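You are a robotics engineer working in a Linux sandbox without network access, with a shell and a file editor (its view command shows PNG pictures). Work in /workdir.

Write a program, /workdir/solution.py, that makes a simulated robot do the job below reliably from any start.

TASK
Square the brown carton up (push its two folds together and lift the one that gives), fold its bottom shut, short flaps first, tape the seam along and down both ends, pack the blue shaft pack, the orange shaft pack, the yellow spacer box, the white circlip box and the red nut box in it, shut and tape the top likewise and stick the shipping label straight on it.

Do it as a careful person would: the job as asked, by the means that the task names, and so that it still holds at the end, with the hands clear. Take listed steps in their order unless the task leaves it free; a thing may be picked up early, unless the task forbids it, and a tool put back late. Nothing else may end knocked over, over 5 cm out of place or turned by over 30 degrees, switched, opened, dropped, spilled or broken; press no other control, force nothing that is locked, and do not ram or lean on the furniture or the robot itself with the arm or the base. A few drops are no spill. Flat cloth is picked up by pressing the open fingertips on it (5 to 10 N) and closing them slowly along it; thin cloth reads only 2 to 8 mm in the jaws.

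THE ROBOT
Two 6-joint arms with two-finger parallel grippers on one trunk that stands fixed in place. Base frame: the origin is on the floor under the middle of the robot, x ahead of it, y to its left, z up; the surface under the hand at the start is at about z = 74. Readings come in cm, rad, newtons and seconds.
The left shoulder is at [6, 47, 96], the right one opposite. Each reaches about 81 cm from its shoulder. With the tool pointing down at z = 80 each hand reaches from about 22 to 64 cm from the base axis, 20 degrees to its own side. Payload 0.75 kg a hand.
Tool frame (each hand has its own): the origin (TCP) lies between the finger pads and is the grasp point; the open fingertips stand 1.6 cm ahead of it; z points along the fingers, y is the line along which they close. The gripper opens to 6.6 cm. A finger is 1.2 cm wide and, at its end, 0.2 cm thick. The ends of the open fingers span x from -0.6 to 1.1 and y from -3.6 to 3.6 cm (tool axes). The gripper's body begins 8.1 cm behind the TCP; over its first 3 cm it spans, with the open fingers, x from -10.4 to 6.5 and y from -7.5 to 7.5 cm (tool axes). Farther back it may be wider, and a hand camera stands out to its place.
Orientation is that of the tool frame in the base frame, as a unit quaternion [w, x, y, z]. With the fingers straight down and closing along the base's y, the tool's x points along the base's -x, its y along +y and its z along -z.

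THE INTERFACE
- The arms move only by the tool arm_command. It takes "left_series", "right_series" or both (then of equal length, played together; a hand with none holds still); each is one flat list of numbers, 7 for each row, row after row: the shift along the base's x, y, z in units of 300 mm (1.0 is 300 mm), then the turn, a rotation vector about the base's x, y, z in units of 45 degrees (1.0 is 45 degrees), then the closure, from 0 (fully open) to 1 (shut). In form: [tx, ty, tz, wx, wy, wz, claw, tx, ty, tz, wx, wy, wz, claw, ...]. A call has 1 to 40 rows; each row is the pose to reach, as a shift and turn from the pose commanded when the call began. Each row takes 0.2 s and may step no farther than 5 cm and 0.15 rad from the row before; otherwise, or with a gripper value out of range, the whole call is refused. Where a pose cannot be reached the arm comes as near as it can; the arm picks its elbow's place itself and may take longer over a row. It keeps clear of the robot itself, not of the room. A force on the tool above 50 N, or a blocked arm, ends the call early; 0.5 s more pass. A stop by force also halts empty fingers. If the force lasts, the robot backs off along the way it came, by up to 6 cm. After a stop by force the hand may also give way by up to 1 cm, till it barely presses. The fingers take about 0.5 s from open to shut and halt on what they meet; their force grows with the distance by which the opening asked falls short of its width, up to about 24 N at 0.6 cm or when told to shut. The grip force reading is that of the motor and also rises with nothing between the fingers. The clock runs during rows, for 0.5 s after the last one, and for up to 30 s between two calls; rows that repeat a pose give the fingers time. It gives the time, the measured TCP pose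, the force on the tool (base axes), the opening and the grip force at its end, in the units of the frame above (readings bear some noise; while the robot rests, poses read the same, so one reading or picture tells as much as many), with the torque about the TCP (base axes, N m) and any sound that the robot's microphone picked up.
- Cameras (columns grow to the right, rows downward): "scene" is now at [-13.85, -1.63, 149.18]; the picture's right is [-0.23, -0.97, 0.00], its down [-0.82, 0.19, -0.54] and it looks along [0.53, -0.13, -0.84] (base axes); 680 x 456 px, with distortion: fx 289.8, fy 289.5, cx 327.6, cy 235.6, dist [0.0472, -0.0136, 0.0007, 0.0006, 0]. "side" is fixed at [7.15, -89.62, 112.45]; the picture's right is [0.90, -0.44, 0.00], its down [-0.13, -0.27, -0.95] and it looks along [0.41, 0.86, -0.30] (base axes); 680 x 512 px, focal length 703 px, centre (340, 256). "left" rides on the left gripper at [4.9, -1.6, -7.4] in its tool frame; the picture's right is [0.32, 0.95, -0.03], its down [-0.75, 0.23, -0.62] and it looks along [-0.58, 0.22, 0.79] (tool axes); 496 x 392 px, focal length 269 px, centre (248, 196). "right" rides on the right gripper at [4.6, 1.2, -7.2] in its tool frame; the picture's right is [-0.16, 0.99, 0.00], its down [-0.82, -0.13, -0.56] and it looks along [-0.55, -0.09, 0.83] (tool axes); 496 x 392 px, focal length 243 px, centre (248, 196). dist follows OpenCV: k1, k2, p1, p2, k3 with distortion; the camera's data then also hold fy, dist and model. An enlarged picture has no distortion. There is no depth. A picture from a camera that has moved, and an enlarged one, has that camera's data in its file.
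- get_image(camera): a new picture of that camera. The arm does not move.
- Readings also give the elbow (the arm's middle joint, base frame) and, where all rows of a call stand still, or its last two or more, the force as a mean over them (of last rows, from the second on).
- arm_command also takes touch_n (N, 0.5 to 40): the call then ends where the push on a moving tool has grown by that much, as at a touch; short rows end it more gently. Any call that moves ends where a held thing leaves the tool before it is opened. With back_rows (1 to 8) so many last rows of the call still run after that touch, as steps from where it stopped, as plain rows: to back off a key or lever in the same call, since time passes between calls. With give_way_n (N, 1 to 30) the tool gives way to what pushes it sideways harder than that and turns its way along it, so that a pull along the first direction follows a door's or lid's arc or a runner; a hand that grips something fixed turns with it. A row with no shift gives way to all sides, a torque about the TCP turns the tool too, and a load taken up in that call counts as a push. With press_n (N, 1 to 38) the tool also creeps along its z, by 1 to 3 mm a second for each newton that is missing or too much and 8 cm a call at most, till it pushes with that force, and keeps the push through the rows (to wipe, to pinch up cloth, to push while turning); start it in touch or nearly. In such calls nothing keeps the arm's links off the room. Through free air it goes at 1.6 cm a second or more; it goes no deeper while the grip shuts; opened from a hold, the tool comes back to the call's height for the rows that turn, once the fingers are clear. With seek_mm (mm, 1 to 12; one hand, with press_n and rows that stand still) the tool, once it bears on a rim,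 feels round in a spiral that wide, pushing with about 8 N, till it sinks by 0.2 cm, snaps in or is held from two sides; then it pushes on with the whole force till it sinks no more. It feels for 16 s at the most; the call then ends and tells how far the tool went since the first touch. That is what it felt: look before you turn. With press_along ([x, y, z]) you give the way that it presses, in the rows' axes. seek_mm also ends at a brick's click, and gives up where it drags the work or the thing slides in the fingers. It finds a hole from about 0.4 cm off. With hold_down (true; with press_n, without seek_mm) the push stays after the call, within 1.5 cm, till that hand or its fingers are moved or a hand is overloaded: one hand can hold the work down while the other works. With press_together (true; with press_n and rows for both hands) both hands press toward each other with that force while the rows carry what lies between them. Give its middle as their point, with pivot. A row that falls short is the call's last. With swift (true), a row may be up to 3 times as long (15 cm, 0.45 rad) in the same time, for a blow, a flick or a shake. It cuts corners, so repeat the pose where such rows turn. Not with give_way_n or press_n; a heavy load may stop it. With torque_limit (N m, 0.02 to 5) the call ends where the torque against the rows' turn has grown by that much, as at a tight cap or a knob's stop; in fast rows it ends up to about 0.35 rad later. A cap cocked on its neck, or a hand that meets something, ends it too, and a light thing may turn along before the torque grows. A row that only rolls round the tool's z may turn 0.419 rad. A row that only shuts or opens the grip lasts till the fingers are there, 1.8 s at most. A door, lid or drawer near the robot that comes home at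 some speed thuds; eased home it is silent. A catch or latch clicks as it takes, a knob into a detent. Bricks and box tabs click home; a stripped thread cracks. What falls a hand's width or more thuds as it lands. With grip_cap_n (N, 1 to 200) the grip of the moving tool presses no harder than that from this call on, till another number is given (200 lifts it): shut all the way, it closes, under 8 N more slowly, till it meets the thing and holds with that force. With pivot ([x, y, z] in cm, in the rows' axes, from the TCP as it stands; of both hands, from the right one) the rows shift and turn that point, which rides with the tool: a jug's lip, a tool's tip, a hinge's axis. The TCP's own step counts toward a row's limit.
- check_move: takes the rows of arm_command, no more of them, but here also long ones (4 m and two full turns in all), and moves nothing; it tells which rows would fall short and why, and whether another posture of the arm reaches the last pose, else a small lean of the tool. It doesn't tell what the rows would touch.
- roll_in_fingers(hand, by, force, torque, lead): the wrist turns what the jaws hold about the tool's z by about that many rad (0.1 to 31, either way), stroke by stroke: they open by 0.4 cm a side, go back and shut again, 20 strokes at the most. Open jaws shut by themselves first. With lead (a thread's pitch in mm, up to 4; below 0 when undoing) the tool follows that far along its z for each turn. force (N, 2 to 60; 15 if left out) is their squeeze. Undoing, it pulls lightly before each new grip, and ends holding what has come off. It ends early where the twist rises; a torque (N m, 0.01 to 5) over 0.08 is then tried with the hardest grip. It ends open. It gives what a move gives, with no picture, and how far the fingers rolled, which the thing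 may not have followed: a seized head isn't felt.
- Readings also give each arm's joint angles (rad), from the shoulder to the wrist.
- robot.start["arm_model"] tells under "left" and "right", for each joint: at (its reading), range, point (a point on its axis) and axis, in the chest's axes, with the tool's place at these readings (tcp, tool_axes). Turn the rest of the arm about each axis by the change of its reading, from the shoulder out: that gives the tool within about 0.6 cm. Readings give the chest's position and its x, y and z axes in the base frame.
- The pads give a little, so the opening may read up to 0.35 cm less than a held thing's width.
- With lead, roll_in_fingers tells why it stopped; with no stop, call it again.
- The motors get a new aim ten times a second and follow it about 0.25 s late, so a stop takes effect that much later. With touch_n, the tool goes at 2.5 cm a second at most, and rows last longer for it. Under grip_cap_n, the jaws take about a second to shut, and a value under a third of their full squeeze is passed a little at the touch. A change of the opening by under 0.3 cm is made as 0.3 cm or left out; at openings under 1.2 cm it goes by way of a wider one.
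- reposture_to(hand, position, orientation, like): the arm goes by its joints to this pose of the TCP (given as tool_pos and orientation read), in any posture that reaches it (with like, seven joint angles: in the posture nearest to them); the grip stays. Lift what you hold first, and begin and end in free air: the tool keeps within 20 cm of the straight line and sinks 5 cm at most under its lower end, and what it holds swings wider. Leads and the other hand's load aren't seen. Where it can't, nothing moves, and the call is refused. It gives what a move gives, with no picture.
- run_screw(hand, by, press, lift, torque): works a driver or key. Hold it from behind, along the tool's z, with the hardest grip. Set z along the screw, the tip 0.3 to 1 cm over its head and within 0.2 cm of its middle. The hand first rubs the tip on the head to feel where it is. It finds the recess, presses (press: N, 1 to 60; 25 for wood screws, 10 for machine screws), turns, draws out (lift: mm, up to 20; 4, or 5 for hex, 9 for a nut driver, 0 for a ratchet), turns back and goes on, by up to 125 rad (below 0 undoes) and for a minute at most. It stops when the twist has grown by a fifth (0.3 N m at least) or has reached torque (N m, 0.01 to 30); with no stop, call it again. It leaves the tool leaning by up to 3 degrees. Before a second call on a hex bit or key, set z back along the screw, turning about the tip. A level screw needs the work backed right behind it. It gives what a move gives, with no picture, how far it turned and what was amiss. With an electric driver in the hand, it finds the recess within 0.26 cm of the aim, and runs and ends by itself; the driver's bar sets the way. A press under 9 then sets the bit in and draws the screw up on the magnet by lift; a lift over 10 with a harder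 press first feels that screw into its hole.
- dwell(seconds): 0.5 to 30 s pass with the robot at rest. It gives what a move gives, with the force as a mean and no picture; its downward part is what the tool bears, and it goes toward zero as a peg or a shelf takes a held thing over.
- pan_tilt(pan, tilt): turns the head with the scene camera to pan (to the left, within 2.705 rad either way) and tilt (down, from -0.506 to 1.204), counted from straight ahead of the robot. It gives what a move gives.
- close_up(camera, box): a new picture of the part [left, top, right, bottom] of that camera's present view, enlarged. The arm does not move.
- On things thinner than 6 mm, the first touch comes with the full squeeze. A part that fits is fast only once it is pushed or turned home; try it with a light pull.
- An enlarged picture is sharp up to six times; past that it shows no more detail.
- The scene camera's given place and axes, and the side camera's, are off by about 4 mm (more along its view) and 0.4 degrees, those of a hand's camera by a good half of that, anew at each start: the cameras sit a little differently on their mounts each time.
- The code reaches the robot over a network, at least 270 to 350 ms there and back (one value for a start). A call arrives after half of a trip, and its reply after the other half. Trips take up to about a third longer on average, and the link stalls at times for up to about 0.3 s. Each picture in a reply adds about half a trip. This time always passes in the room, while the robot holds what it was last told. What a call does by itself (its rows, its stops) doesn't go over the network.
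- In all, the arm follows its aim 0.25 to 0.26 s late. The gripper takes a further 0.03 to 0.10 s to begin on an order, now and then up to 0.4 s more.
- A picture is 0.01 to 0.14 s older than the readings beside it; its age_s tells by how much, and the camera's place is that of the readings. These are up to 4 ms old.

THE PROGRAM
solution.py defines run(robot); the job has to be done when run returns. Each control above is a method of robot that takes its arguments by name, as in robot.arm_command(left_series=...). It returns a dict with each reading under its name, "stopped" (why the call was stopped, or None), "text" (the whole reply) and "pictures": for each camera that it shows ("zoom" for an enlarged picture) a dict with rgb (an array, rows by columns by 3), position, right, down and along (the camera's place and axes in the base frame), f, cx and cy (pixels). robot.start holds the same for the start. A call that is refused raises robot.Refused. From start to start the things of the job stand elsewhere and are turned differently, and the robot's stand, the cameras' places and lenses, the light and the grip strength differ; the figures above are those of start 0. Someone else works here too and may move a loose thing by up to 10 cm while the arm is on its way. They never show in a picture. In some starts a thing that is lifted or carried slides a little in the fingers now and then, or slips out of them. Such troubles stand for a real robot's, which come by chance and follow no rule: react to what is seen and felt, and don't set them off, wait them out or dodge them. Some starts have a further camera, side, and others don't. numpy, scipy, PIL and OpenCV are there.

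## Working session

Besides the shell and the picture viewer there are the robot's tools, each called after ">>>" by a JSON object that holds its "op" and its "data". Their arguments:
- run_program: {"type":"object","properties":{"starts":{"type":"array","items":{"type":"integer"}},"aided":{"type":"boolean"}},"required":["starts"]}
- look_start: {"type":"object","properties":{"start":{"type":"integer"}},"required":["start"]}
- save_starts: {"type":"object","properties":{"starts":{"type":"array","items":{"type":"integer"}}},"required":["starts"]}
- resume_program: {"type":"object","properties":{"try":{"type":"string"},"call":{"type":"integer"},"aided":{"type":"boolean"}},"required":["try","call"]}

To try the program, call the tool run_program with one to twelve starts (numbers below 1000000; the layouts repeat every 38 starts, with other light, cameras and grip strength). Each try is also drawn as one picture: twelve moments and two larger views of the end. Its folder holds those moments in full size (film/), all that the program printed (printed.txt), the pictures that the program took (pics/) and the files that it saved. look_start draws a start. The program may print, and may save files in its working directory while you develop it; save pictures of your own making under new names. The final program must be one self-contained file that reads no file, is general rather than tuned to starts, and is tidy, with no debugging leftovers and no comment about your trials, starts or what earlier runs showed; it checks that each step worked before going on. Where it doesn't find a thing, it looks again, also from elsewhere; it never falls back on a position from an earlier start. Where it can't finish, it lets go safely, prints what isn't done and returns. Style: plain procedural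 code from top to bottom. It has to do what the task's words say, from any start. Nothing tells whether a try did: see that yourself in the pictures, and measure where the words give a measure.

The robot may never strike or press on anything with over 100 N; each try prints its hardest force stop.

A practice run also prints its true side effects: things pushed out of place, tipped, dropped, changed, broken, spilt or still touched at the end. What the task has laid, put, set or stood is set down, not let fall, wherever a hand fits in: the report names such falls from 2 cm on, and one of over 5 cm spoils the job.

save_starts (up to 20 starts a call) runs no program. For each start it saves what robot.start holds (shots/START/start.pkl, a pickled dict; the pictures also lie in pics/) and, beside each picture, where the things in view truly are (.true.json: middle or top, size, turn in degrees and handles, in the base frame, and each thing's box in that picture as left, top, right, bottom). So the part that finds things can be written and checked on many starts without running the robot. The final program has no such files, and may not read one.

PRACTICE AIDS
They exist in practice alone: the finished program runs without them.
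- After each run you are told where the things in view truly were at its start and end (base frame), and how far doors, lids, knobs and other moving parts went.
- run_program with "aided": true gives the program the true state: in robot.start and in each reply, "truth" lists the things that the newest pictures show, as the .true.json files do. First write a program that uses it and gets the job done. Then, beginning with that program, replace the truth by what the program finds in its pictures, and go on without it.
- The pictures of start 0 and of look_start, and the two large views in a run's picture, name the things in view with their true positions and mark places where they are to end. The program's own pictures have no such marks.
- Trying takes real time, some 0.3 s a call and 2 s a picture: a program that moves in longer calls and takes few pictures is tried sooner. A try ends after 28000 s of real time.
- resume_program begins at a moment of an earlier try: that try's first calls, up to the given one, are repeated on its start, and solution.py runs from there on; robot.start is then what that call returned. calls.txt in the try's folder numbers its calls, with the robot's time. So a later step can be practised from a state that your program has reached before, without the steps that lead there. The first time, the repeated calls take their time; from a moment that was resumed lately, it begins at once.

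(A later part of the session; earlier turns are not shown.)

```bash
cd /workdir && head -c 29000 prog/l_pack.py
```

```text
# ------------------------------------------------------------------ packing

FLOOR = BOARD / 2 - HINGE_HEIGHTS[1]
# Where things go in the carton, as u, w and the height that they rest on: the packs side by side, the boxes in a row on them.
PACK_SLOTS = [(0, across, FLOOR) for across in (2.5, -2.5)]
BOX_SLOTS = [(way, 0, FLOOR + 2.8) for way in (8.8, -8.2, 0.3)]
BOX_CORNER = np.array([28.0, 32.0])   # boxes that are in the way go as near to here as they can
# Ways to take a pack or box, the easiest first: from which end, and how far the hand leans along it and across it.
MOVING_GRIPS = sorted(itertools.product((0, 180), range(-32, 57, 8), (0, 7, -7, 13, -13, 20, -20, 26, -26)),
                      key=lambda grip: abs(grip[1]) + 3 * abs(grip[2]))
LIFTING_GRIPS = [grip for grip in MOVING_GRIPS if grip[1] <= 32]
DRAWING_GRIPS = sorted(itertools.product((0, 180), range(-12, 49, 12), (0, 9, -9, 18, -18, 25, -25, 31, -31, 34, -34)),
                       key=lambda grip: abs(grip[1] - 13) + 3 * abs(grip[2]))


def splay_flaps():
    """Bends the upper flaps outward to give a hand room between them."""
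    see_standing()
    bend_flaps_outward(X, -Y)
    for hand in HANDS:
        park(hand)
    see_standing(SPREAD, (SPREAD[0], *OPEN[1:]))
    if max(world["upper flaps"][::2]) > -4:
        raise Trouble("the flaps do not stay apart")


@functools.cache
def leaning_fingers(end, slant, sideways):
    return turn(Z, end) @ turn(X, sideways) @ tool(lean(X, slant), x=-X)


def around(block, end, slant, sideways, back=0.0, offset=0.0, play=1.8):
    """A pose with a finger on each side of a pack or box. The hand leans by slant along it and by sideways across it."""
    half = block[2]
    opening = min(2 * half[1] + play, FULL_OPENING)
    fingers = leaning_fingers(end, slant, sideways)
    lowest = 0.55 + (opening / 2 - 0.6) * abs(cos_sin(sideways)[1]) + 0.6 * abs(cos_sin(slant)[1])
    depth = 0.4 + min(half[2] - lowest, 0.8)
    return in_frame(block, [offset, 0, 0.4] - (depth / fingers[2, 2] + back) * fingers[:, 2], fingers, opening)


def route_around(block, grip, offset=0.0):
    return [around(block, *grip, back, offset, play) for back, play in ((10, 1.8), (3.5, 1.8), (0, 1.8), (0, 0.8))]


def weight_to_allow(name):
    """A box may weigh nearly as much as a pack."""
    return max(world["weights"][name], 4.3)


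def likely_grips(hand, name, block, grips, offset, weight, margin=0.08, least=0.0):
    """Those of the grips that a hand has the reach, the strength and the room for."""
    fingers = block[1] @ np.array([leaning_fingers(*grip) for grip in grips])
    tips = block[0] + offset * block[1][:, 0] + 0.4 * Z - fingers[:, :, 2] / fingers[:, 2:, 2] / 2
    joints = postures_for(hand, tips, fingers)
    fit = (joint_margin(joints).max(1) > margin) & (strength_to_spare(hand, tips, fingers, weight) > 0.3)
    if fit.any():
        fit[fit] = clearance(hand, joints[fit, 0], 2 * block[2][1] + 1, (name, "table", *HANDS)) > least
    return list(itertools.compress(grips, fit))


def room_to_grip(hand, name, block, grip):
    """How much room a hand has to take a pack or box that lies like this block."""
    return room_along(hand, route_around(block, grip) + [around((block[0] + 5 * Z, *block[1:]), *grip)], (name, "table", *HANDS))


def route_into(hand, name, slot, slant, pitch, carried_at, opening):
    """Poses that lower a thing, whose middle is at carried_at in the tool's axes, into a slot. The hand leans to the carton's middle."""
    inward, half = SIDE[hand] * X, things[name][2]
    fingers = turn(X, 4.6 * slot[1]) @ tool(lean(inward, slant), x=-inward)
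    return [on_carton(slot + (half[2] + 0.3 + 0.1 * abs(slot[1]) + up) * Z - fingers @ carried_at, fingers, opening)
            for up in (15 - slot[2] + half[0] * abs(cos_sin(pitch)[1]), 2, 0)]


def room_to_lower(hand, name, slot, slant, pitch):
    return room_along(hand, route_into(hand, name, slot, slant, pitch, -0.8 * Z, 2 * things[name][2][1] + 1), ("table", *HANDS))


def packing_plan(name, block, slots, reserve=0.0):
    """The best hand, grip, slot and slant in the carton for a thing that lies like this block, or None."""
    @functools.cache
    def room_at_table(hand, grip):
        return room_to_grip(hand, name, block, grip)

    def awkwardness(hand, grip, slot, slant):
        roll = 4.6 * slot[1] * SIDE[hand] - grip[2]
        return abs(grip[1]) + 3 * abs(grip[2]) + abs(roll) + 5 * abs(slant - grip[1]) + 40 * slots.index(slot) * (name in BOXES)

    grips, room_in_carton = upright(LIFTING_GRIPS, 13 if name in PACKS else 7), functools.cache(room_to_lower)
    plans = sorted(((hand, grip, slot, grip[1] + pitch) for hand in HANDS
                    for grip in likely_grips(hand, name, block, grips, 0, weight_to_allow(name) + 0.4 * reserve)
                    for slot in slots for pitch in (0, 4, -8, 8, -16)), key=lambda plan: awkwardness(*plan))
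    for least, least_inside in ((1.0, 0.3), (0.2 + 0.7 * reserve, 0.35 * reserve - 0.1), (0.2 + 0.7 * reserve, 1.45 * reserve - 1.2)):
        for hand, grip, slot, slant in plans:
            if room_at_table(hand, grip) > least and room_in_carton(hand, name, slot, slant, slant - grip[1]) > least_inside:
                return hand, grip, slot, slant
    return None


def clear_of_carton(block):
    return gap_to(outline_of(block), [things[CARTON]]).min() > 1.2


def can_be_packed(name, block, slots, reserve):
    """Whether a thing that lies like this block could be packed. A carton that was taken aside counts as brought back."""
    if not stands_at(world["taping place"]):
        return packing_plan(name, block, slots, reserve)
    with carton_imagined(world["packing place"], world["upper flaps"], SHUT):
        return clear_of_carton(block) and packing_plan(name, block, slots, reserve)


def drawn(block, offset, swing, pull, lift=0.0):
    """Where a pack that is held at an offset from its middle lies, when it is swung round its other end, pulled and lifted."""
    (middle, axes, half), end = block, np.sign(offset)
    turned = axes @ turn(Z, swing) @ turn(Y, -end * np.degrees(lift / (2 * half[0])))
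    return middle + end * ((half[0] + pull) * turned[:, 0] - half[0] * axes[:, 0]), turned, half


def stages_of(name, draws):
    """How a pack lies before and after each stroke (swing, pull) of the draws (hand, offset, strokes)."""
    stages = [things[name]]
    for _, offset, strokes in draws:
        for stroke in strokes:
            stages.append(drawn(stages[-1], offset, *stroke))
    return stages


def drawing_route(name, draw, grip):
    """Poses that take a pack near one end, draw it over the table and leave it. Out of leaning fingers it rolls a little away."""
    offset, stages, tilt = draw[1], stages_of(name, [draw]), leaning_fingers(*grip)[1, 2]
    middle, axes, half = stages[-1]
    before_rolling = (middle - 3.5 * tilt * abs(tilt) * axes[:, 1], axes, half)
    return (route_around(stages[0], grip, offset) + [around(drawn(block, offset, 0, 0, 1.3), *grip, 0, offset, 0.8) for block in stages]
            + [around(before_rolling, *grip, back, offset, 0.8) for back in (0, 0.3, 6)])


def trips(before, after, offset):
    """Whether the end of a pack that lies on the table would be pushed against the mat's edge."""
    gaps = [gap_to(middle - np.sign(offset) * half[0] * axes[:, 0], [world["mat"]]) for middle, axes, half in (before, after)]
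    return gaps[0] > -2 and gaps[1] < min(gaps[0], 2)


def upright(grips, most):
    """Those of the grips that lean across the thing by no more than this."""
    return [grip for grip in grips if abs(grip[2]) <= most]


def search_draws(name, slots, careful, least):
    """Searches for draws that bring a pack to where it can be lifted. Gives them and the grip for the first, or None.

    A careful plan leans the hand little, and leaves its later draws a reserve, as a pack does not end just where it is drawn to.
    """
    def gaps(block):
        return gaps_to(outline_of(block), all_but(name)).min(1)

    def offer(effort, block, grips, draws):
        way_to_go = min(length((block[0] - shoulder(hand)) * FLAT) for hand in HANDS)
        if grips:
            heapq.heappush(queue, (effort + way_to_go, draws, effort, block, grips))

    def offer_new_draws(effort, block, draws):
        for hand, share in itertools.product(HANDS, (0.88, -0.88, 0.6, -0.6) if name in PACKS else (0.6, -0.6)):
            offer(effort + 18 - 12 * abs(share), block, upright(DRAWING_GRIPS, 25 if careful else 90), draws + [(hand, share * block[2][0], ())])

    @functools.cache
    def best_grip(draw):
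        return most_room(draw[0], first_grips[draw], lambda *grip: drawing_route(name, draw, grip), (name, "table", *HANDS), 0.3)

    first_gaps, first_grips, queue, seen = gaps(things[name]) - 0.4, {}, [], set()
    offer_new_draws(0, things[name], [])
    while queue and len(seen) < 12000:
        _, draws, effort, block, grips = heapq.heappop(queue)
        hand, offset, strokes = draws[-1]
        state = (hand, offset, not strokes, *np.round(block[0] / 2), round(yaw_of(block[1][:, 0]) / 8))
        if state in seen or (gaps(block) < np.minimum(1.6 if draws[1:] and careful else 0.8, first_gaps)).any():
            continue
        if draws[1:] and best_grip(draws[0])[0] < least:
            continue
        seen.add(state)
        grips = likely_grips(hand, name, block, grips, offset, 0, 0.14 if draws[1:] and careful else 0.04, 0 if draws[1:] else least + 0.4)
        if not grips:
            continue
        first_grips.setdefault(draws[0], grips)
        for swing, pull in ((8, 0), (-8, 0), (0, 3), (0, -3)):
            after = drawn(block, offset, swing, pull)
            if gap_to(after[0], [world["table top"]]) < -5 and (pull >= 0 or not trips(block, after, offset)):
                offer(effort + 1 + 2 * (pull < 0), after, upright(grips, 90 if pull >= 0 else 18 if careful else 25),
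                      draws[:-1] + [(hand, offset, (*strokes, (swing, pull)))])
        if strokes:
            offer_new_draws(effort + abs(grips[0][2]) / 6, block, draws)
            if can_be_packed(name, block, slots, 1.0) and best_grip(draws[0])[0] > least:
                note("search", len(seen), len(draws))  # dev
                return draws, best_grip(draws[0])[1]
    note("search", len(seen), "failed")  # dev
    return None


def drawing_plan(name, slots, careful):
    return search_draws(name, slots, careful, -0.4) or (None if careful else search_draws(name, slots, careful, -1.0))


def plan_without_boxes(name, slots, careful):
    boxes = {box: solids.pop(box) for box in BOXES if box in solids}
    plan = drawing_plan(name, slots, careful)
    solids.update(boxes)
    return plan


def cleared_drawing_plan(name, slots, careful):
    """Moves the boxes off the way that a thing is best drawn along, and gives the plan for drawing it."""
    plan = plan_without_boxes(name, slots, careful)
    for margin in (3, 9) if plan else ():
        clear_boxes([(middle, axes, half + margin) for middle, axes, half in stages_of(name, plan[0])], 1)
        if among_boxes := drawing_plan(name, slots, careful):
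            return among_boxes
    return None


def draw_nearer(name, draws, grip):
    """A pack is too heavy to lift at arm's length, so it is first drawn nearer by one end."""
    hand = draws[0][0]
    note("draw", name, hand, draws[0][1], "".join({8: "L", -8: "R", 3: "p", -3: "X"}[sum(s)] for s in draws[0][2]), grip)  # dev
    park(OTHER[hand])
    come_around(hand, name, lambda: drawing_route(name, draws[0], grip))
    route = drawing_route(name, draws[0], grip)
    move(step=0.9, hold=1, **{hand: route[2:4]})
    squeeze(hand, name)
    show("end grip", [hand])  # dev
    if not gripped(hand, name):
        raise Trouble(f"the {name} is not in the jaws")
    move(step=0.4, hold=1, push={hand: world["weights"][name] / 2 * Z}, **{hand: [(*route[4][:2], 0)]})
    move(step=0.8, swing=3, **{hand: [(*pose[:2], 0) for pose in route[5:-3]]})
    show("drawn", [hand])  # dev
    move(step=0.4, push={hand: 0 * Z}, **{hand: [(*route[-3][:2], 0)]})
    move(hold=3, **{hand: [(*route[-2][:2], 5.5)]})
    move(**{hand: [(*route[-1][:2], 5.5)]})
    note_place(name, stages_of(name, draws[:1])[-1])
    note("expected", things[name][0], yaw_of(things[name][1][:, 0]))  # dev
    if not confirmed(name, look(hand)):
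        park(hand)
        find(name)


def raking_route(name, side, share, yaw, angle, beyond):
    """Poses that hook the shut fingers over a thing's top edge on one side, and draw it back, though not against the mat's edge."""
    (middle, axes, half), away = things[name], heading(yaw)
    fingers, spot = tool(lean(away, angle), x=-Z), half * share * heading(side + 90)
    tip = spot + half * (heading(side) + Z) + beyond * (away - 0.33 * Z) - 0.6 * fingers[:, 0]
    pull = np.clip(abs(gap_to(middle + axes @ (spot - half * heading(side)), [world["mat"]])), 1.5, 4)
    return [in_frame(things[name], tip - back * away + up * Z, fingers, 0) for back, up in ((4, 7), (0, 2), (0, 0), (pull, 0), (pull, 5))]


def raking_plan(name):
    """The hand, and the numbers for the raking route, with which a thing is raked onto free table; or None."""
    middle, axes, half = things[name]
    spots = list(itertools.product((90, 270), (0.8, -0.8, 0.92, -0.92))) * (name in PACKS) + [(side, 0) for side in (0, 90, 180, 270)]
    for beyond, angle, swivel, hand, (side, share) in itertools.product((1, 0.6), (54, 61, 48), (0, 8, -8, 16, -16), HANDS, spots):
        yaw = swivel + yaw_of((middle - shoulder(hand)) @ axes + half * share * heading(side + 90))
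        route = raking_route(name, side, share, yaw, angle, beyond)
        raked_part = (route[3][0] * FLAT + middle * Z - 3 * axes @ heading(yaw), axes, np.minimum(half, 4))
        if heading(yaw) @ heading(side) > 0.75 and gap_to_others(name, raked_part) > 0.3 and room_along(hand, route, (name, "table", *HANDS)) > -0.3:
            return hand, (side, share, yaw, angle, beyond)
    return None


def rake_nearer(name):
    """What lies too far off to be gripped is raked a little nearer."""
    plan = raking_plan(name)
    note("rake", name, plan)  # dev
    if not plan:
        raise Trouble(f"the {name} is out of reach")
    hand, way = plan
    park(OTHER[hand])
    come_around(hand, name, lambda: raking_route(name, *way))
    route = raking_route(name, *way)
    move(step=0.5, **{hand: route[2:3]})
    exert(**{hand: -10 * Z})
    move(step=0.3, **{hand: route[3:4]})
    exert(**{hand: 0 * Z})
    move(**{hand: route[4:]})
    park(hand)
    find(name)


def moving_plan(name, suits):
    """The hand, grip and block with which a box gets to a free spot that suits(block), near to the left arm, or None."""
    def with_fingers(block):
        return (*block[:2], block[2] + 1.6 * Y)

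    def awkwardness(hand, grip):
        lack = -min(strength_to_spare(hand, *around(things[name], *grip)[:2], weight_to_allow(name) + 1.5), 0)
        return abs(grip[1]) + 3 * abs(grip[2]) + 3 * min(lack, 15)

    middle, _, half = things[name]
    others = [with_fingers(things[box]) for box in BOXES if box != name and box in solids]
    spots = np.array(sorted(itertools.product(range(22, 60), range(-10, 51), [middle[2]]), key=lambda spot: length(spot[:2] - BOX_CORNER)))
    spots = spots[(gap_to(spots, [world["table top"]]) < -3.2) & (gap_to(spots, all_but(name)) > 4.5)]
    rooms = {hand: {grip: room_to_grip(hand, name, things[name], grip) for grip in sorted(MOVING_GRIPS, key=functools.partial(awkwardness, hand))}
             for hand in HANDS}
    for least, hand in itertools.product((0.5, 0, -0.4, -0.7, -1), HANDS):
        grips = {}
        for grip in (grip for grip, room in rooms[hand].items() if room > least):
            grips.setdefault((*grip[:2], 0), grip)
        for spot, yaw in itertools.product(spots if grips else (), (90, -90, 60, -120, 120, -60, 0, 180)):
            goal = (spot, turn(Z, yaw), half)
            if gap_to(outline_of(goal), others).min() > 1 and gap_to_others(name, with_fingers(goal)) > 1 and suits(goal):
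                for squared in likely_grips(hand, name, goal, list(grips), 0, 0):
                    if room_to_grip(hand, name, goal, squared) > 0.7:
                        return hand, grips[squared], goal
    return None


def shifting_plan(name, hand, grip):
    """The shortest free shift of a box to where the hand need not lean across it, or None."""
    block, squared = things[name], (*grip[:2], 0)
    least_gaps = np.minimum(gaps_to(outline_of(block), all_but(name)).min(1) - 0.3, 0.8)
    least_room = min(room_to_grip(hand, name, block, grip) - 0.3, 0.3)
    for far, yaw in itertools.product(range(2, 21), range(0, 360, 15)):
        stages = [(block[0] + way * heading(yaw), *block[1:]) for way in np.linspace(1, far, far // 2 + 1)]
        if (gap_to(stages[-1][0], [world["table top"]]) < -4 and likely_grips(hand, name, stages[-1], [squared], 0, world["weights"][name])
                and (gaps_to([outline_of(stage) for stage in stages], all_but(name)).min(1) > least_gaps).all()
                and room_to_grip(hand, name, stages[-1], squared) > 0.9
                and all(room_to_grip(hand, name, stage, grip) > least_room for stage in stages)):
            return far * heading(yaw)
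    return None


def shift_box(name, hand, grip, shift):
    """Shifts a box just above the table, so that it cannot fall."""
    reach_round(hand, name, lambda: route_around(things[name], grip))
    close_on(hand, name)
    move(step=0.6, **{hand: [shifted(hand, way) for way in (0.5 * Z, shift + 0.5 * Z, shift)]})
    show("shifted", [hand])  # dev
    leave(hand, (things[name][0] + shift, *things[name][1:]))
    park(hand)
    if not confirmed(name, look_closely(corners_of(*things[name]), 5)):
        raise Trouble(f"the {name} has not come along")


def move_aside(name, hand, grip, goal):
    """Carries a box to the goal. From fingers that lean across it, it drops easily; these only shift it to where it can be gripped squarely."""
    note("aside", name, hand, grip, things[name][0], goal[0], yaw_of(goal[1][:, 0]))  # dev
    if abs(grip[2]) > 7 and (shift := shifting_plan(name, hand, grip)) is not None:
        note("SHIFT", shift)  # dev
        shift_box(name, hand, grip, shift)
        grip = (*grip[:2], 0)
    if abs(grip[2]) > 7: note("NOSHIFT")  # dev
    take(hand, name, lambda: route_around(things[name], grip))
    put_down(hand, goal)
    park(hand)


def well_placed(name, zones, margin, block):
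    """Whether a box would be out of the zones, and could be taken while the carton stands open at the packing place."""
    if gap_to(outline_of(block), zones).min() < margin:
        return False
    with carton_imagined(world["packing place"], SPREAD, SHUT):
        return any(room_to_grip("left", name, block, grip) > 0.8 for grip in likely_grips("left", name, block, MOVING_GRIPS, 0, 0))


def clear_boxes(zones, rounds):
    """Moves the boxes out of the zones. From the second round on, all are moved closer together to make room."""
    boxes = sorted((name for name in BOXES if name in solids), key=lambda name: length(find(name)[0][:2] - BOX_CORNER))
    for k, name in enumerate(boxes * rounds):
        misplaced = [box for box in boxes if not well_placed(box, zones, 0, things[box])]
        if name in misplaced or (misplaced and k >= len(boxes)):
            plan = moving_plan(name, functools.partial(well_placed, name, zones, 0.7))
            if plan and (name in misplaced or length(plan[2][0] - things[name][0]) > 1.2):
                move_aside(name, *plan)


def make_room():
    """Moves the boxes away from where the carton is going to be handled."""
    middle, axes, half = find(CARTON)
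    needed = [(middle - 24 * axes[:, 0], axes, np.array([4.0, 3.0, 9.0])), (middle - 22 * axes[:, 0], axes, np.array([3.5, 13.5, 9.0])),
              (*standing_frame(*world["packing place"]), CARTON_HALF + [2, 2, 20])]
    clear_boxes(needed, 3)
    if any(gap_to(outline_of(things[name]), needed).min() < -1 for name in BOXES):
        raise Trouble("a box is in the carton's way")


def shift_carton(place):
    note("CARTON", place)  # dev
    carry_by_flaps(place)
    for hand in HANDS:
        park(hand)


def bring_nearer(name, slots):
    """Takes one step toward having a thing where it can be packed. If the carton is in the way, it is taken aside meanwhile."""
    aside = stands_at(world["taping place"])
    if aside and can_be_packed(name, things[name], slots, 0.3):
        return shift_carton(world["packing place"])
    if name in BOXES and (detour := moving_plan(name, lambda block: can_be_packed(name, block, slots, 0))):
        return move_aside(name, *detour)
    if drawing := cleared_drawing_plan(name, slots, True):
        return draw_nearer(name, *drawing)
    with carton_imagined(world["taping place"], world["upper flaps"], SHUT):
        more_room_aside = not aside and clear_of_carton(things[name]) and plan_without_boxes(name, slots, True)
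    if more_room_aside:
        return shift_carton(world["taping place"])
    if drawing := cleared_drawing_plan(name, slots, False):
        return draw_nearer(name, *drawing)
    return rake_nearer(name)


def slipped_in(name, slots):
    """Looks whether a thing that has left the fingers over the carton lies in it. If so, it is noted as packed."""
    (middle, axes, half), carton = things[name], things[CARTON]
    if gap_to(middle, [carton]) > 0:
        return False
    slot = min(slots, key=lambda slot: length(carton[0] + carton[1] @ slot - middle))
    start = middle * FLAT + (carton[0][2] + slot[2] + half[2]) * Z
    for hand in HANDS:
        if view := peek(hand, start):
            _, agreement, seen = best_fit(view, name.split()[0], hidden_part(view), lambda n: as_parts([(start + n[:3], axes @ turn(Z, n[3]), half)]),
                                          [[0, 0, 0, yaw] for yaw in (0, 15, -15)], [1.5, 1.5, 0.3, 10], 0.4)
            dev_view("slipped", view); note("slipped in", name, agreement, seen)  # dev
            park(hand)
            if agreement > 0.55 and seen > 0.3:
                world["packed"][name] = slot
                del solids[name]
                return True
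    return False


def put_in(name, slots, hand, grip, slot, slant):
    """Carries a thing into its slot. If it swings in the jaws on the way, it goes to the free slot where it comes down flattest."""
    def route():
        return route_into(hand, name, slot, slant, slant - held_at, arms[hand]["weight point"], 0)

    ways_in = [way for way in itertools.product(slots, range(-32, 49, 4)) if room_to_lower(hand, name, *way, 0) > 0.2] + [(slot, slant)]
    held_at = grip[1]
    park(OTHER[hand])
    take(hand, name, lambda: route_around(things[name], grip))
    try:
        travel(hand, route())
    except Trouble:
        if name in PACKS and gripped(hand, name):   # the arm could not raise it
            world["weights"][name] += 0.8
        raise
    see_in_hand(hand)
    held_at = np.degrees(np.arctan2(*-arms[hand]["grip"][1][2, ::2]))
    if abs(held_at - grip[1]) > 12:
        slot, slant = min(ways_in, key=lambda way: abs(way[1] - held_at))
        note("SWUNG", held_at, slot, slant)  # dev
        travel(hand, route())
    see_standing()
    above, nearly, down = route()
    move(step=1, hold=1, **{hand: [above, nearly]})
    move(step=0.4, hold=1, **{hand: [down]})
    show("down", [hand]); dev_inside(hand)  # dev
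    if pose_now(hand)[0][2] > down[0][2] + (1.4 if name in PACKS else 0.9) or not gripped(hand, name):
        raise Trouble(f"the {name} does not get down into the carton")
    release(hand, min(2 * things[name][2][1] + 1.2, FULL_OPENING))
    world["packed"][name] = slot
    move(step=1.2, **{hand: [shifted(hand, above[0] - down[0])]})
    dev_inside(hand)  # dev
    park(hand)


def pack(name):
    """Puts a pack or box into the carton, after bringing it to where a hand can lift it."""
    slots = [slot for slot in (PACK_SLOTS if name in PACKS else BOX_SLOTS) if slot not in world["packed"].values()]
    see_standing()
    if name in world["packed"] or slipped_in(name, slots):
        return None
    find(name)
    for _ in range(12):
        if plan := packing_plan(name, things[name], slots):
            note("plan", name, plan)  # dev
            return put_in(name, slots, *plan)
        bring_nearer(name, slots)
    raise Trouble(f"no hand can bring the {name} to the carton")
```

```bash
cd /workdir && tail -c +29001 prog/l_pack.py; cat prog/m_label.py prog/n_run.py exp/go.py exp/one.py
```

```text
# ------------------------------------------------------------------ the label

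LABEL_EDGE, LABEL_PINCH, LABEL_ACROSS = 5.7, 1.2, 3.4   # from its middle to its free edge; how much is pinched; its w on the carton


def at_label_edge(roll, slant, back=0.0, up=0.0, opening=0.0):
    """A pose with one finger above the label's free edge and the other below it."""
    return in_frame(things[LABEL], [LABEL_PINCH - LABEL_EDGE - back, 0, up], tool(lean(X, slant), y=roll * Z), opening)


def peeling_route(roll, slant):
    return ([at_label_edge(roll, slant, back, up, 2.6) for back, up in ((5, 4), (3, 0), (0, 0))]
            + [at_label_edge(roll, slant, back, up) for back, up in ((1, 1), (2, 3), (4, 6), (6, 13))])


def laying_label(roll, way, up, dip=45.0, opening=0.0, askew=(0.0, 0.0)):
    """The left hand's pose over the carton. askew is how far the label is swung and shifted in the fingers."""
    fingers = tool(lean(X, 90 - dip), y=roll * Z)
    return on_carton([way, LABEL_ACROSS, CARTON_HALF[2] + up] - askew[1] * fingers[:, 0], fingers @ turn(Y, -askew[0]), opening)


def see_label_in_hand(roll):
    """How far the drooping label is swung and shifted in the fingers, or None if it does not show there."""
    tip, fingers = pose_now("left")

    def shape(numbers):
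        swing, shift, slide, *droops = numbers
        axes = fingers @ turn(Y, swing)
        steps = [axes @ turn(X, roll * droop)[:, 2] * 2 * LABEL_EDGE / 3 for droop in np.cumsum([0, *droops])]
        spine = np.cumsum([tip + axes @ [shift, 0, slide - LABEL_PINCH], *steps], 0)
        return [np.vstack([spine[k:k + 2] + side * HALF_SIZES[LABEL][1] * axes[:, 0] for side in (-1, 1)]) for k in range(3)]

    view = look_closely(tip + 5 * fingers[:, 2], 10)
    numbers, agreement, seen = best_fit(view, "white", hidden_part(view), shape, [[swing, 0, 0, 20, 6] for swing in (0, 8, -8, 16, -16, 25, -25)],
                                        [8, 0.6, 0.5, 8, 4])
    dev_view("label", view, parts=shape(numbers)); note("label in hand", numbers, agreement, seen)  # dev
    return numbers[:2] if agreement > 0.7 and seen > 0.4 else None


def label_lies_straight():
    middle, axes, _ = things[CARTON]

    def shape(numbers):
        return [corners_of(middle + axes @ [*numbers[:2], CARTON_HALF[2]], axes @ turn(Z, numbers[2]), HALF_SIZES[LABEL])]

    view = look_closely(corners_of(*things[CARTON]), 0)
    numbers, agreement, _ = best_fit(view, "white", hidden_part(view), shape, list(itertools.product((-2, 0, 2), (1, 3, 5), (-15, 0, 15))), [2, 2, 10], 0.25)
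    dev_view("label", view, parts=shape(numbers)); note("label lies", numbers, agreement)  # dev
    return agreement > 0.7 and abs(numbers[2]) < 10


def press_label(way):
    """Presses on the label with both right fingertips, and keeps pressing."""
    route = [on_carton([way + up / 3, LABEL_ACROSS, CARTON_HALF[2] + 0.3 + up], tool(lean(-X, 25), x=X), 4.0) for up in (3, 0)]
    if length(pose_sent("right")[0] - route[0][0]) > 8:
        travel("right", route)
    move(step=0.8, right=route)
    exert(right=-9 * Z)


def stop_pressing():
    exert(right=0 * Z)
    move(right=[shifted("right", 3 * Z)])


def peel_label():
    """Peels the label off its feeder and brings it over the carton. Gives the hand's roll, and how askew the label is in it."""
    find(LABEL)
    rolls = sorted((1, -1), key=lambda roll: -room_along("left", [laying_label(roll, -3, up) for up in (12, 2)], AT_WORK))
    roll, slant = roomiest("left", itertools.product(rolls, (65, 60, 55, 50)), peeling_route, (LABEL,))
    travel("left", peeling_route(roll, slant))
    check_unmoved("left", LABEL)
    routes = {"left": peeling_route(roll, slant)}
    along(routes, 1, 3, step=0.8, hold=1)
    set_jaws(0, ["left"])
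    along(routes, 3, None, step=0.7)
    arms["left"]["load"] = np.array([[0, -1.5 * roll, 6, 5.5]])
    del solids[LABEL][0]
    travel("left", [laying_label(roll, -4, 11, 15), laying_label(roll, -3, 12), laying_label(roll, -3.6, 2)])
    dev_label("shown")  # dev
    askew = see_label_in_hand(roll)
    if askew is None and confirmed(LABEL, look_closely(corners_of(*things[LABEL]), 5)):
        raise Trouble("the label is still on its feeder")
    return roll, (0, 0) if askew is None else askew


def stick_label():
    """Lays the label beside the seam, its free end first, and presses it on."""
    see_shut()
    roll, askew = peel_label()
    see_shut()
    move(left=[laying_label(roll, -3, 12, askew=askew)])
    move(step=0.7, left=[laying_label(roll, way, up, askew=askew) for way, up in ((-3, 7), (-3.6, 4), (-3.6, 2))])
    dev_label("laid")  # dev
    press_label(4.3)
    set_jaws(1.6, ["left"])
    move(step=0.6, left=[laying_label(roll, way, up, opening=1.6, askew=askew) for way, up in ((-6.5, 3.5), (-11, 8))])
    let_go_of_load("left")
    park("left")
    for way in (0.3, -3.7):
        stop_pressing()
        press_label(way)
    stop_pressing()
    park("right")
    dev_label("stuck")  # dev
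    see_shut()
    if not label_lies_straight():
        print("Not done: the label does not lie straight on the carton.")
# ------------------------------------------------------------------ the job

def back_away(hand):
    """Draws a hand back from what it is near, as far as that goes on a straight line."""
    with contextlib.suppress(Trouble):
        for _ in range(4):
            if clearance(hand, arms[hand]["joints"][None], arms[hand]["opening"])[0] < 2.5:
                withdraw(hand, 5)


def free_hand(hand):
    """Puts back what a hand still holds, lets go of the rest and parks the arm."""
    name = arms[hand]["holds"]
    if name and gripped(hand, name) and carried_frame(hand)[0][2] > things[name][0][2] + 1:
        back_away(hand)
        put_down(hand, things[name])
    else:
        if name:
            note_place(name, lying_under(name, carried_frame(hand)))
        release(hand, min(float(reading(hand, "width")) + 2.5, FULL_OPENING))
    back_away(hand)
    park(hand)


def free_hands():
    """Brings both hands clear after a step has gone wrong."""
    for action in [lambda: exert(left=0 * Z, right=0 * Z)] + [functools.partial(free_hand, hand) for hand in HANDS[::-1] * 2]:
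        try:
            action()
        except Trouble as trouble:
            note("RECOVERY", str(trouble))  # dev
            print(f"While clearing the hands: {trouble}.")


def run(robot):
    wake_up(robot)
    steps = [("finding the things", survey),
             ("making room", make_room),
             ("squaring the carton up", square_up),
             ("standing it on its top", stand_up),
             ("laying the tape gun ready", lambda: slide_gun([GUN_SLANT])),
             ("bringing the carton to the taping place", lambda: carry_by_flaps(world["taping place"])),
             ("shutting and taping its bottom", seal),
             ("bringing it to the packing place", lambda: carry_by_ends(world["packing place"])),
             ("turning it over", lambda: carry_by_ends(world["packing place"], 1)),
             ("spreading its flaps", splay_flaps),
             *[(f"packing the {name}", functools.partial(pack, name)) for name in PACKS + BOXES],
             ("bringing it back to the taping place", lambda: carry_by_flaps(world["taping place"])),
             ("shutting and taping its top", seal),
             ("putting the tape gun back", put_gun_back),
             ("sticking the label on", stick_label)]
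    failures = 0
    steps = dev_steps(steps)  # dev
    while steps and failures < 5:
        try:
            steps[0][1]()
            steps, failures = steps[1:], 0
            DEV["left"] = len(steps); ckpt(steps[0][0] if steps else "DONE")  # dev
        except Trouble as trouble:
            dev_trouble(trouble)  # dev
            print(f"Trouble in {steps[0][0]}: {trouble}.")
            failures += 1
            free_hands()
    if steps:
        print("Not done: " + ", ".join(title for title, _ in steps) + ".")
def job(robot):
    DEV['allow']=DEV.get('troubles',0)+6
    whole(robot)
def job(robot):
    DEV['allow']=DEV.get('troubles',0)+1
    global dev_steps
    old=dev_steps
    def dev_steps(steps):
        s=old(steps); return s[:1]+[(t,lambda: 1/0) for t,_ in s[1:]]
    whole(robot)
```

```bash
cd /workdir && cat tools/env.py; cat prog/dev.py; ls runs/111_start46 | grep -i -E 'spot_white' | head -40
```

```text
# exec this: program namespace for offline work
import os,sys,glob
os.makedirs('/tmp/dry',exist_ok=True); os.chdir('/tmp/dry')
for _p in sorted(glob.glob('/workdir/prog/[a-z]_*.py'))+['/workdir/prog/dev.py']: exec(compile(open(_p).read(),_p,'exec'))
os.chdir('/workdir'); STATE=''
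def note(*a): print(*map(_f,a))
def dev_view(*a,**k): pass
def load(f,state=True):
    d=pickle.load(open(f,'rb'))
    if 'view' in d: d['view']['rgb']=cv2.imdecode(d['view']['rgb'],1)
    if state:
        for k in ('arms','world','solids','things','DEV','link'): globals()[k].clear(); globals()[k].update(d.get(k,{}))
        world.setdefault('weights',dict(LIKELY_WEIGHTS))
        if len(solids.get(LABEL,()))>=2: note_place(LABEL,things[LABEL])
    return d
def mont(ims,cols,scale=1,out='/workdir/v/a.png'):
    ims=[cv2.resize(i,None,fx=scale,fy=scale,interpolation=cv2.INTER_AREA if scale<1 else cv2.INTER_LINEAR) for i in ims]; h=max(i.shape[0] for i in ims); w=max(i.shape[1] for i in ims)
    M=np.zeros((h*((len(ims)-1)//cols+1),w*cols,3),np.uint8)
    for k,i in enumerate(ims): M[k//cols*h:k//cols*h+i.shape[0],k%cols*w:k%cols*w+i.shape[1]]=i if i.ndim==3 else i[...,None]
    cv2.imwrite(out,M[...,::-1])
def draw(view,parts,col=(0,255,0),im=None):
    im=view['rgb'].copy() if im is None else im
    cv2.drawContours(im,cv2.findContours(silhouette(view,parts),cv2.RETR_LIST,cv2.CHAIN_APPROX_NONE)[0],-1,col,1); return im


# ---- dev only
import pickle, base64, json, builtins, time, traceback, zlib
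np.set_printoptions(precision=2, suppress=True, linewidth=220)
DEV = {'n': 0, 'truth': {}, 'clock': 0}
_log = open('log.txt', 'w'); _jl = open('joints.txt', 'w')
def _f(a):
    if isinstance(a, (float, np.floating)): return f'{a:.2f}'
    if isinstance(a, dict): return '{' + ' '.join(f'{k}:{_f(v)}' for k, v in a.items()) + '}'
    if isinstance(a, (list, tuple)): return '(' + ' '.join(_f(v) for v in a) + ')'
    return str(a)
def note(*a): builtins.print(DEV['n'], *map(_f, a), file=_log, flush=True)
def dev_reply(control, r):
    DEV['n'] += 1; DEV['clock'] = r.get('clock', DEV['clock'])
    link['sounds'] = link.get('sounds', '') + ' '.join(re.findall(r'heard.*', r['text']))
    for t in r.get('truth') or []: DEV['truth'][t['name']] = dict(t, n=DEV['n'])
    if control not in ('get_image', 'close_up', 'pan_tilt'):
        extra = [l[:170] for l in r['text'].split('\n') if l and not l.startswith(('clock', 'left_', 'right_', 'chest', 'head', 'left joints', 'right joints', 'stops so far'))]
        if extra: note('!', extra)
def dev_moved(hand, row, stop, options):
    builtins.print(json.dumps([DEV['n'], hand, list(row), list(joints_now(hand)), list(reading(hand, 'wrist_force')), bool(stop), bool(arms[hand]['exact']), bool(arms[hand]['holds'])]), file=_jl, flush=True)
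    if np.abs(joints_now(hand) - row[6:12]).max() > 0.3 and not stop: note('OFF POSTURE', hand, joints_now(hand), row[6:12])
def dev_unreachable(hand, cut):
    o = postures_for(hand, cut[0], cut[1]); m = joint_margin(o); k = m.max(1).argmin()
    note('UNREACHABLE', hand, 'now', arms[hand]['joints'], 'worst', k, len(o), cut[0][k], o[k, 0], o[k, 1], 'first', o[0, 0], 'last', o[-1, 0])
def dev_state(): return dict(arms=arms, world=world, solids=solids, things=things, DEV=DEV, link={k: v for k, v in link.items() if k != 'robot'})
def ckpt(name=''):
    pickle.dump(dev_state(), open(f"state_{DEV['n']}.pkl", 'wb')); note('CKPT', name, 't', DEV['clock'], 'cpu', time.process_time())
def dev_resume(robot):
    s = pickle.loads(zlib.decompress(base64.b64decode(STATE)))
    for k, v in s.items(): globals()[k].update(v)
    link['robot'] = robot
    for h in HANDS:
        if 'weight' not in arms[h]: let_go_of_load(h)
        if 'aim' not in arms[h]: arms[h]['aim'] = arms[h]['joints'] - joint_lag(h, arms[h]['joints'], arms[h]['way'])
    world.setdefault('packed', {}); world.setdefault('weights', dict(LIKELY_WEIGHTS)); world.setdefault('corner angle', 2.0)
    if 'mat' not in world: note_table(np.array([42.1, -8.5, world['table']]), turn(Z, -94.6))
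    globals()['wake_up'] = lambda robot: None
    if not things:
        old = dict(solids); solids.clear()
        for n, b in old.items():
            if n != 'feeder': note_place(n, b)
def dev_view(tag, view, **more):
    v = dict(view); v['rgb'] = cv2.imencode('.png', view['rgb'])[1]
    pickle.dump(dict(tag=tag, view={k: x for k, x in v.items() if k == 'rgb' or np.size(x) < 50}, **dev_state(), **more), open(f"view_{DEV['n']:04d}_{tag}.pkl", 'wb'))
def show(tag='', hands=HANDS):
    for h in hands:
        p, R = pose_now(h); pc, Rc, _ = pose_sent(h)
        note(tag, h[0], 'p', p, 'dp', p - pc, 'dR', np.degrees(vector_of(R @ Rc.T)).round(1), 'F', reading(h, 'wrist_force'), 'w', reading(h, 'width'))
def angles(tag=''):
    T = DEV['truth']; c = T.get('brown carton')
    if c: note(tag, 'carton', c['centre'], c['yaw'], c['tilt'], '' if c['n'] == DEV['n'] else '(old)', {k[13:].replace(' flap', '').replace('bottom', 'B').replace('top', 'T').replace(' ', ''): str(t['now']) for k, t in sorted(T.items()) if 'now' in t and t['n'] == DEV['n'] and min(abs(t['now']), abs(t['now'] - 90)) > 1.5})
def dev_main(robot, job):
    try:
        if STATE: dev_resume(robot)
        for t in robot.start.get('truth') or []: DEV['truth'][t['name']] = dict(t, n=DEV['n'])
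        job(robot)
    except Exception as e:
        note('CRASH', type(e).__name__, str(e)[:250], [f'{f.name}:{f.lineno}' for f in traceback.extract_tb(e.__traceback__)][1:])
        if 'Rb' in str(type(robot)): raise
    ckpt('end')
def dev_spotted(name, view, fit):
    t = DEV['truth'].get(name.replace('white ship', 'ship')); m, ax, half = things[name]; e = ''
    if t and t['n'] == DEV['n']:
        c = np.array(t['centre']) + (8 * heading(t['yaw']) + 0.3 * Z if name == CARTON else 0); d = m - c
        e = ('err', d - DEV.get('gauge', 0), round((yaw_of(ax[:, 0]) - t['yaw'] + 45) % 90 - 45, 1))
        if name == CARTON and world['table felt'] and 'gauge' not in DEV: DEV['gauge'] = d
    if world['table felt']: note('spotted', name, view['camera'], fit[0], fit[1], m, round(yaw_of(ax[:, 0]), 1), *e)
def dev_gun(tag):
    look_closely(corners_of(*things[CARTON]), 25); g = DEV['truth'].get(GUN); snd = (link['sounds'].count('rip'), 'snap' * link['sounds'].count('snap'))
    M, B, _ = things[CARTON]; p, R = pose_now('right'); pc, Rc, _ = pose_sent('right'); w = arms['right']['working point']; c = DEV['truth'][CARTON]
    c = np.array(c['centre']) + DEV['gauge'] + 8.2 * heading(c['yaw'] + 90); r = ''
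    if g and g['n'] == DEV['n']:
        C = np.array(g['centre']); d = unit(np.array(g['handles'][0]) - C); m, ax = carried_frame('right')
        z = unit(ax[:, 2] - d * (ax[:, 2] @ d)); a = -turn(z, -10.4) @ d; r = (C + 14.5 * a - 5.15 * np.cross(z, a) + DEV['gauge'] - M) @ B
    note(tag, 'true', r, 'model', (p + R @ w - M) @ B, 'sent', (pc + Rc @ w - M) @ B, 'w', reading('right', 'width'), 'carton', (c - M) @ B, *snd)
def dev_off(name, block):
    t = DEV['truth'].get(name.replace('white ship', 'ship'))
    return ('off', (block[0] - t['centre'] - DEV['gauge']) @ block[1]) if t and t['n'] == DEV['n'] else ''
def dev_inside(hand):
    dev_view('inside', look(hand)); M, B, _ = things[CARTON]
    note('inside', [(n.split()[0], (t['centre'] + DEV['gauge'] - M) @ B, t['yaw'], t.get('tilt')) for n in PACKS + BOXES + ('shipping label',) for t in [DEV['truth'].get(n)] if t and t['n'] == DEV['n'] and length(t['centre'] - M) < 16])
def dev_steps(steps): return steps[len(steps) - DEV.get('left', len(steps)):]
def dev_trouble(e):
    note('TROUBLE', str(e)[:250], [f'{f.name}:{f.lineno}' for f in traceback.extract_tb(e.__traceback__)][1:]); ckpt('trouble')
    DEV['troubles'] = DEV.get('troubles', 0) + 1
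    if 'Rb' in str(type(link['robot'])) or DEV['troubles'] > DEV.get('allow', 7): raise e
    dev_view('trouble', look_closely(np.array([45, 0, 78]), 32))
def dev_label(tag):
    p = pose_now('left')[0] if tag != 'stuck' else things[CARTON][0]
    dev_view('label', look_closely(p, 14)); t = DEV['truth'].get('shipping label'); M, B, _ = things[CARTON]
    if t and t['n'] == DEV['n']: note('label', tag, (t['centre'] + DEV['gauge'] - M) @ B, t['yaw'], t['tilt'], t['foot_top_z'] - M[2], 'carton', yaw_of(B[:, 0]))
view_0011_spot_whitelabel.pkl
view_0017_spot_whitebox.pkl
view_0129_spot_whitelabel.pkl
view_0135_spot_whitebox.pkl
view_0139_spot_whitebox.pkl
view_0392_spot_whitebox.pkl
view_0428_spot_whitebox.pkl
view_0489_spot_whitebox.pkl
view_0509_spot_whitebox.pkl
view_0525_spot_whitebox.pkl
view_0527_spot_whitebox.pkl
view_0534_spot_whitebox.pkl
view_0535_spot_whitebox.pkl
view_0536_spot_whitebox.pkl
view_0537_spot_whitebox.pkl
view_0539_spot_whitebox.pkl
view_0546_spot_whitebox.pkl
view_0547_spot_whitebox.pkl
view_0548_spot_whitebox.pkl
view_0574_spot_whitebox.pkl
view_0576_spot_whitebox.pkl
view_0583_spot_whitebox.pkl
view_0584_spot_whitebox.pkl
view_0585_spot_whitebox.pkl
view_0586_spot_whitebox.pkl
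view_0588_spot_whitebox.pkl
view_0605_spot_whitebox.pkl
view_0607_spot_whitebox.pkl
view_0608_spot_whitebox.pkl
view_0610_spot_whitebox.pkl
view_0617_spot_whitebox.pkl
view_0618_spot_whitebox.pkl
```

```bash
cd /workdir && cat prog/c_outline.py
```

```text
# ------------------------------------------------------------------ outlines in pictures

# Hue range and the ranges of saturation to try, both of log(red / green) and log(green / blue).
COLOURS = {"brown": (25, 80, [(0.17, 1.2), (0.2, 0.68)]), "blue": (190, 260, [(0.25, 2), (0.38, 2)]),
           "orange": (22, 60, [(0.45, 2), (0.62, 2)]), "yellow": (62, 100, [(0.4, 2), (0.62, 2)]),
           "red": (-25, 27, [(0.3, 2), (0.45, 2)]), "green": (130, 202, [(0.16, 2), (0.24, 2)])}


def colour_logs(view, blur=0.8):
    """Logarithms of the colours, with the camera's colour cast taken out."""
    logs = np.log(cv2.GaussianBlur(view["rgb"].astype(np.float32), (0, 0), blur) + 8)
    if view["camera"] not in world["casts"]:
        pale = logs[(np.ptp(logs, axis=2) < 0.3) & (logs.max(2) < 5.5)]
        pale = pale[pale.mean(1) > np.percentile(pale.mean(1), 95) - 0.8]
        world["casts"][view["camera"]] = np.median(pale - pale.mean(1, keepdims=True), 0)
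    return logs - world["casts"][view["camera"]]


def colour_masks(view, colour):
    """Several masks, from generous to strict, of what has this colour."""
    logs = colour_logs(view)
    warm, yellow = logs[..., 0] - logs[..., 1], logs[..., 1] - logs[..., 2]
    hue, saturation, light = (np.degrees(np.arctan2(yellow, warm)) + 60) % 360 - 60, np.hypot(warm, yellow), logs.mean(2)
    if colour == "white":
        brightest = np.percentile(light, 99.7)
        masks = [(saturation < 0.25) & (light > brightest - less) for less in (0.62, 0.5, 0.4, 0.31, 0.23, 0.16, 0.1)]
    else:
        low, high, ranges = COLOURS[colour]
        masks = [(hue > low) & (hue < high) & (saturation > least) & (saturation < most) for least, most in ranges]
    if colour == "orange" and masks[1].any():   # in bright light it is as pale as the carton, but redder
        masks.append(masks[0] & (logs[..., 0] > np.percentile(logs[masks[1], 0], 70) - 0.12))
    return [cv2.medianBlur(mask.astype(np.uint8), 3) for mask in masks]


def pixels_per_cm(view, point):
    return view["focal"][0] / project(view, np.asarray(point))[1]


def point_at(view, pixel, height):
    """Where the line of sight through a pixel of an undistorted picture comes to this height."""
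    place, axes = camera_pose(view)
    ray = axes @ np.append((pixel - view["centre"]) / view["focal"], 1)
    return place + ray * (height - place[2]) / min(ray[2], -1e-3)


def silhouette(view, parts):
    """Mask of a shape that is given as a list of convex parts, each by its corners."""
    mask = np.zeros(view["rgb"].shape[:2], np.uint8)
    for part in parts:
        cv2.fillConvexPoly(mask, cv2.convexHull(np.int32(16 * project(view, part)[0].clip(-9999, 9999))), 1, shift=4)
    return mask


def hidden_part(view, screens=()):
    """Mask of the picture's rim and of what the robot and the given convex parts may cover."""
    platform = [np.array([[x, y, 83.5] for x in (8, 18) for y in (-62, 62)])] * (view["camera"] == "scene")
    hidden = cv2.dilate(silhouette(view, [*screens, *platform]), np.ones((9, 9), np.uint8))
    cv2.rectangle(hidden, (0, 0), hidden.shape[::-1], 1, 6)
    for hand in HANDS:
        middles, radii = arm_balls(hand, view["joints"][hand][None], view["openings"][hand], loaded=False)
        upper_arm = np.linspace(shoulder(hand), arm_points(hand, view["joints"][hand])[3], 6)
        pixels, depths = project(view, np.vstack([middles[0], upper_arm]))
        for pixel, depth, radius in zip(pixels, depths, 1.15 * np.r_[radii, [5] * 6] + 0.4):
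            if depth > 1.3 * radius:
                cv2.circle(hidden, np.int32(pixel).tolist(), int(radius * view["focal"][0] / depth), 1, -1)
    return hidden > 0


def outline_gaps(view, pose, parts, pixels):
    """How many pixels outside a shape's outline each of the pixels lies."""
    gaps = []
    for part in parts:
        corners = project(view, part, pose)[0]
        corners = corners[cv2.convexHull(corners.astype(np.float32), returnPoints=False)[:, 0]]
        normals = unit((np.roll(corners, -1, 0) - corners) @ [[0, -1], [1, 0]] + 1e-12)
        gaps.append((pixels @ normals.T - (corners * normals).sum(1)).max(1))
    return np.min(gaps, 0)


def edge_pixels(mask, hidden):
    """The visible pixels on a mask's outer edges, and their outward directions."""
    contours = cv2.findContours(mask, cv2.RETR_EXTERNAL, cv2.CHAIN_APPROX_NONE)[0]
    contours = [contour for contour in contours if len(contour) > 20]
    filled = cv2.GaussianBlur(cv2.drawContours(np.zeros(mask.shape, np.float32), contours, -1, 1, -1), (0, 0), 1.5)
    pixels = np.vstack([np.zeros((0, 2), int)] + [contour[:, 0] for contour in contours])
    columns, rows = pixels[~hidden[pixels[:, 1], pixels[:, 0]]].T
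    outward = unit(1e-9 - np.stack(np.gradient(filled)[::-1], -1)[rows, columns])
    return np.column_stack([columns, rows]) + outward / 2, outward


def fit_outline(view, edges, hidden, shape, guesses, spread, tolerance=0.17):
    """Fits shape(numbers) to edges, from the best of the guesses on, which hold to about spread.

    Gives the numbers, the share of the shape's visible outline that the edges confirm, and that share of its whole outline.
    """
    pose, middle = camera_pose(view), np.vstack(shape(guesses[0])).mean(0)
    scale = pixels_per_cm(view, middle)
    pixels, outward = (part[::max(1, int(0.2 * scale))] for part in edges)

    def matching(numbers, reach):
        gaps, beyond = outline_gaps(view, pose, shape(numbers), np.vstack([pixels, pixels + outward])).reshape(2, -1)
        return pixels[(np.abs(gaps) < reach * scale + 1) & (beyond - gaps > 0.8)]

    def misfit(steps, near, reach):
        gaps = outline_gaps(view, pose, shape(guess + steps * spread), near) / (0.3 * reach * scale)
        return np.r_[np.sign(gaps) * np.sqrt(np.log1p(gaps ** 2)), steps]

    guess = np.array(max(guesses, key=lambda numbers: len(matching(numbers, 1.5))), float)
    steps = np.zeros(len(guess))
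    for reach in (3.0, 1.0, 0.4):
        steps = least_squares(misfit, steps, args=(matching(guess + steps * spread, reach), reach), max_nfev=12, ftol=1e-3).x
    numbers = guess + steps * spread
    own = silhouette(view, shape(numbers))
    whole, visible = (edge_pixels(own, part)[0] for part in (np.zeros_like(hidden), hidden))
    confirmed = (cKDTree(edges[0]).query(visible)[0] < tolerance * scale + 1).sum()
    return numbers, confirmed / (len(visible) + 1), confirmed / (len(whole) + 1)


def best_fit(view, colour, hidden, shape, guesses, spread, tolerance=0.17):
    """The best fit of a shape to any of a colour's masks."""
    return max((fit_outline(view, edge_pixels(mask, hidden), hidden, shape, guesses, np.array(spread), tolerance)
                for mask in colour_masks(view, colour)), key=lambda fit: fit[1] * fit[2])
```

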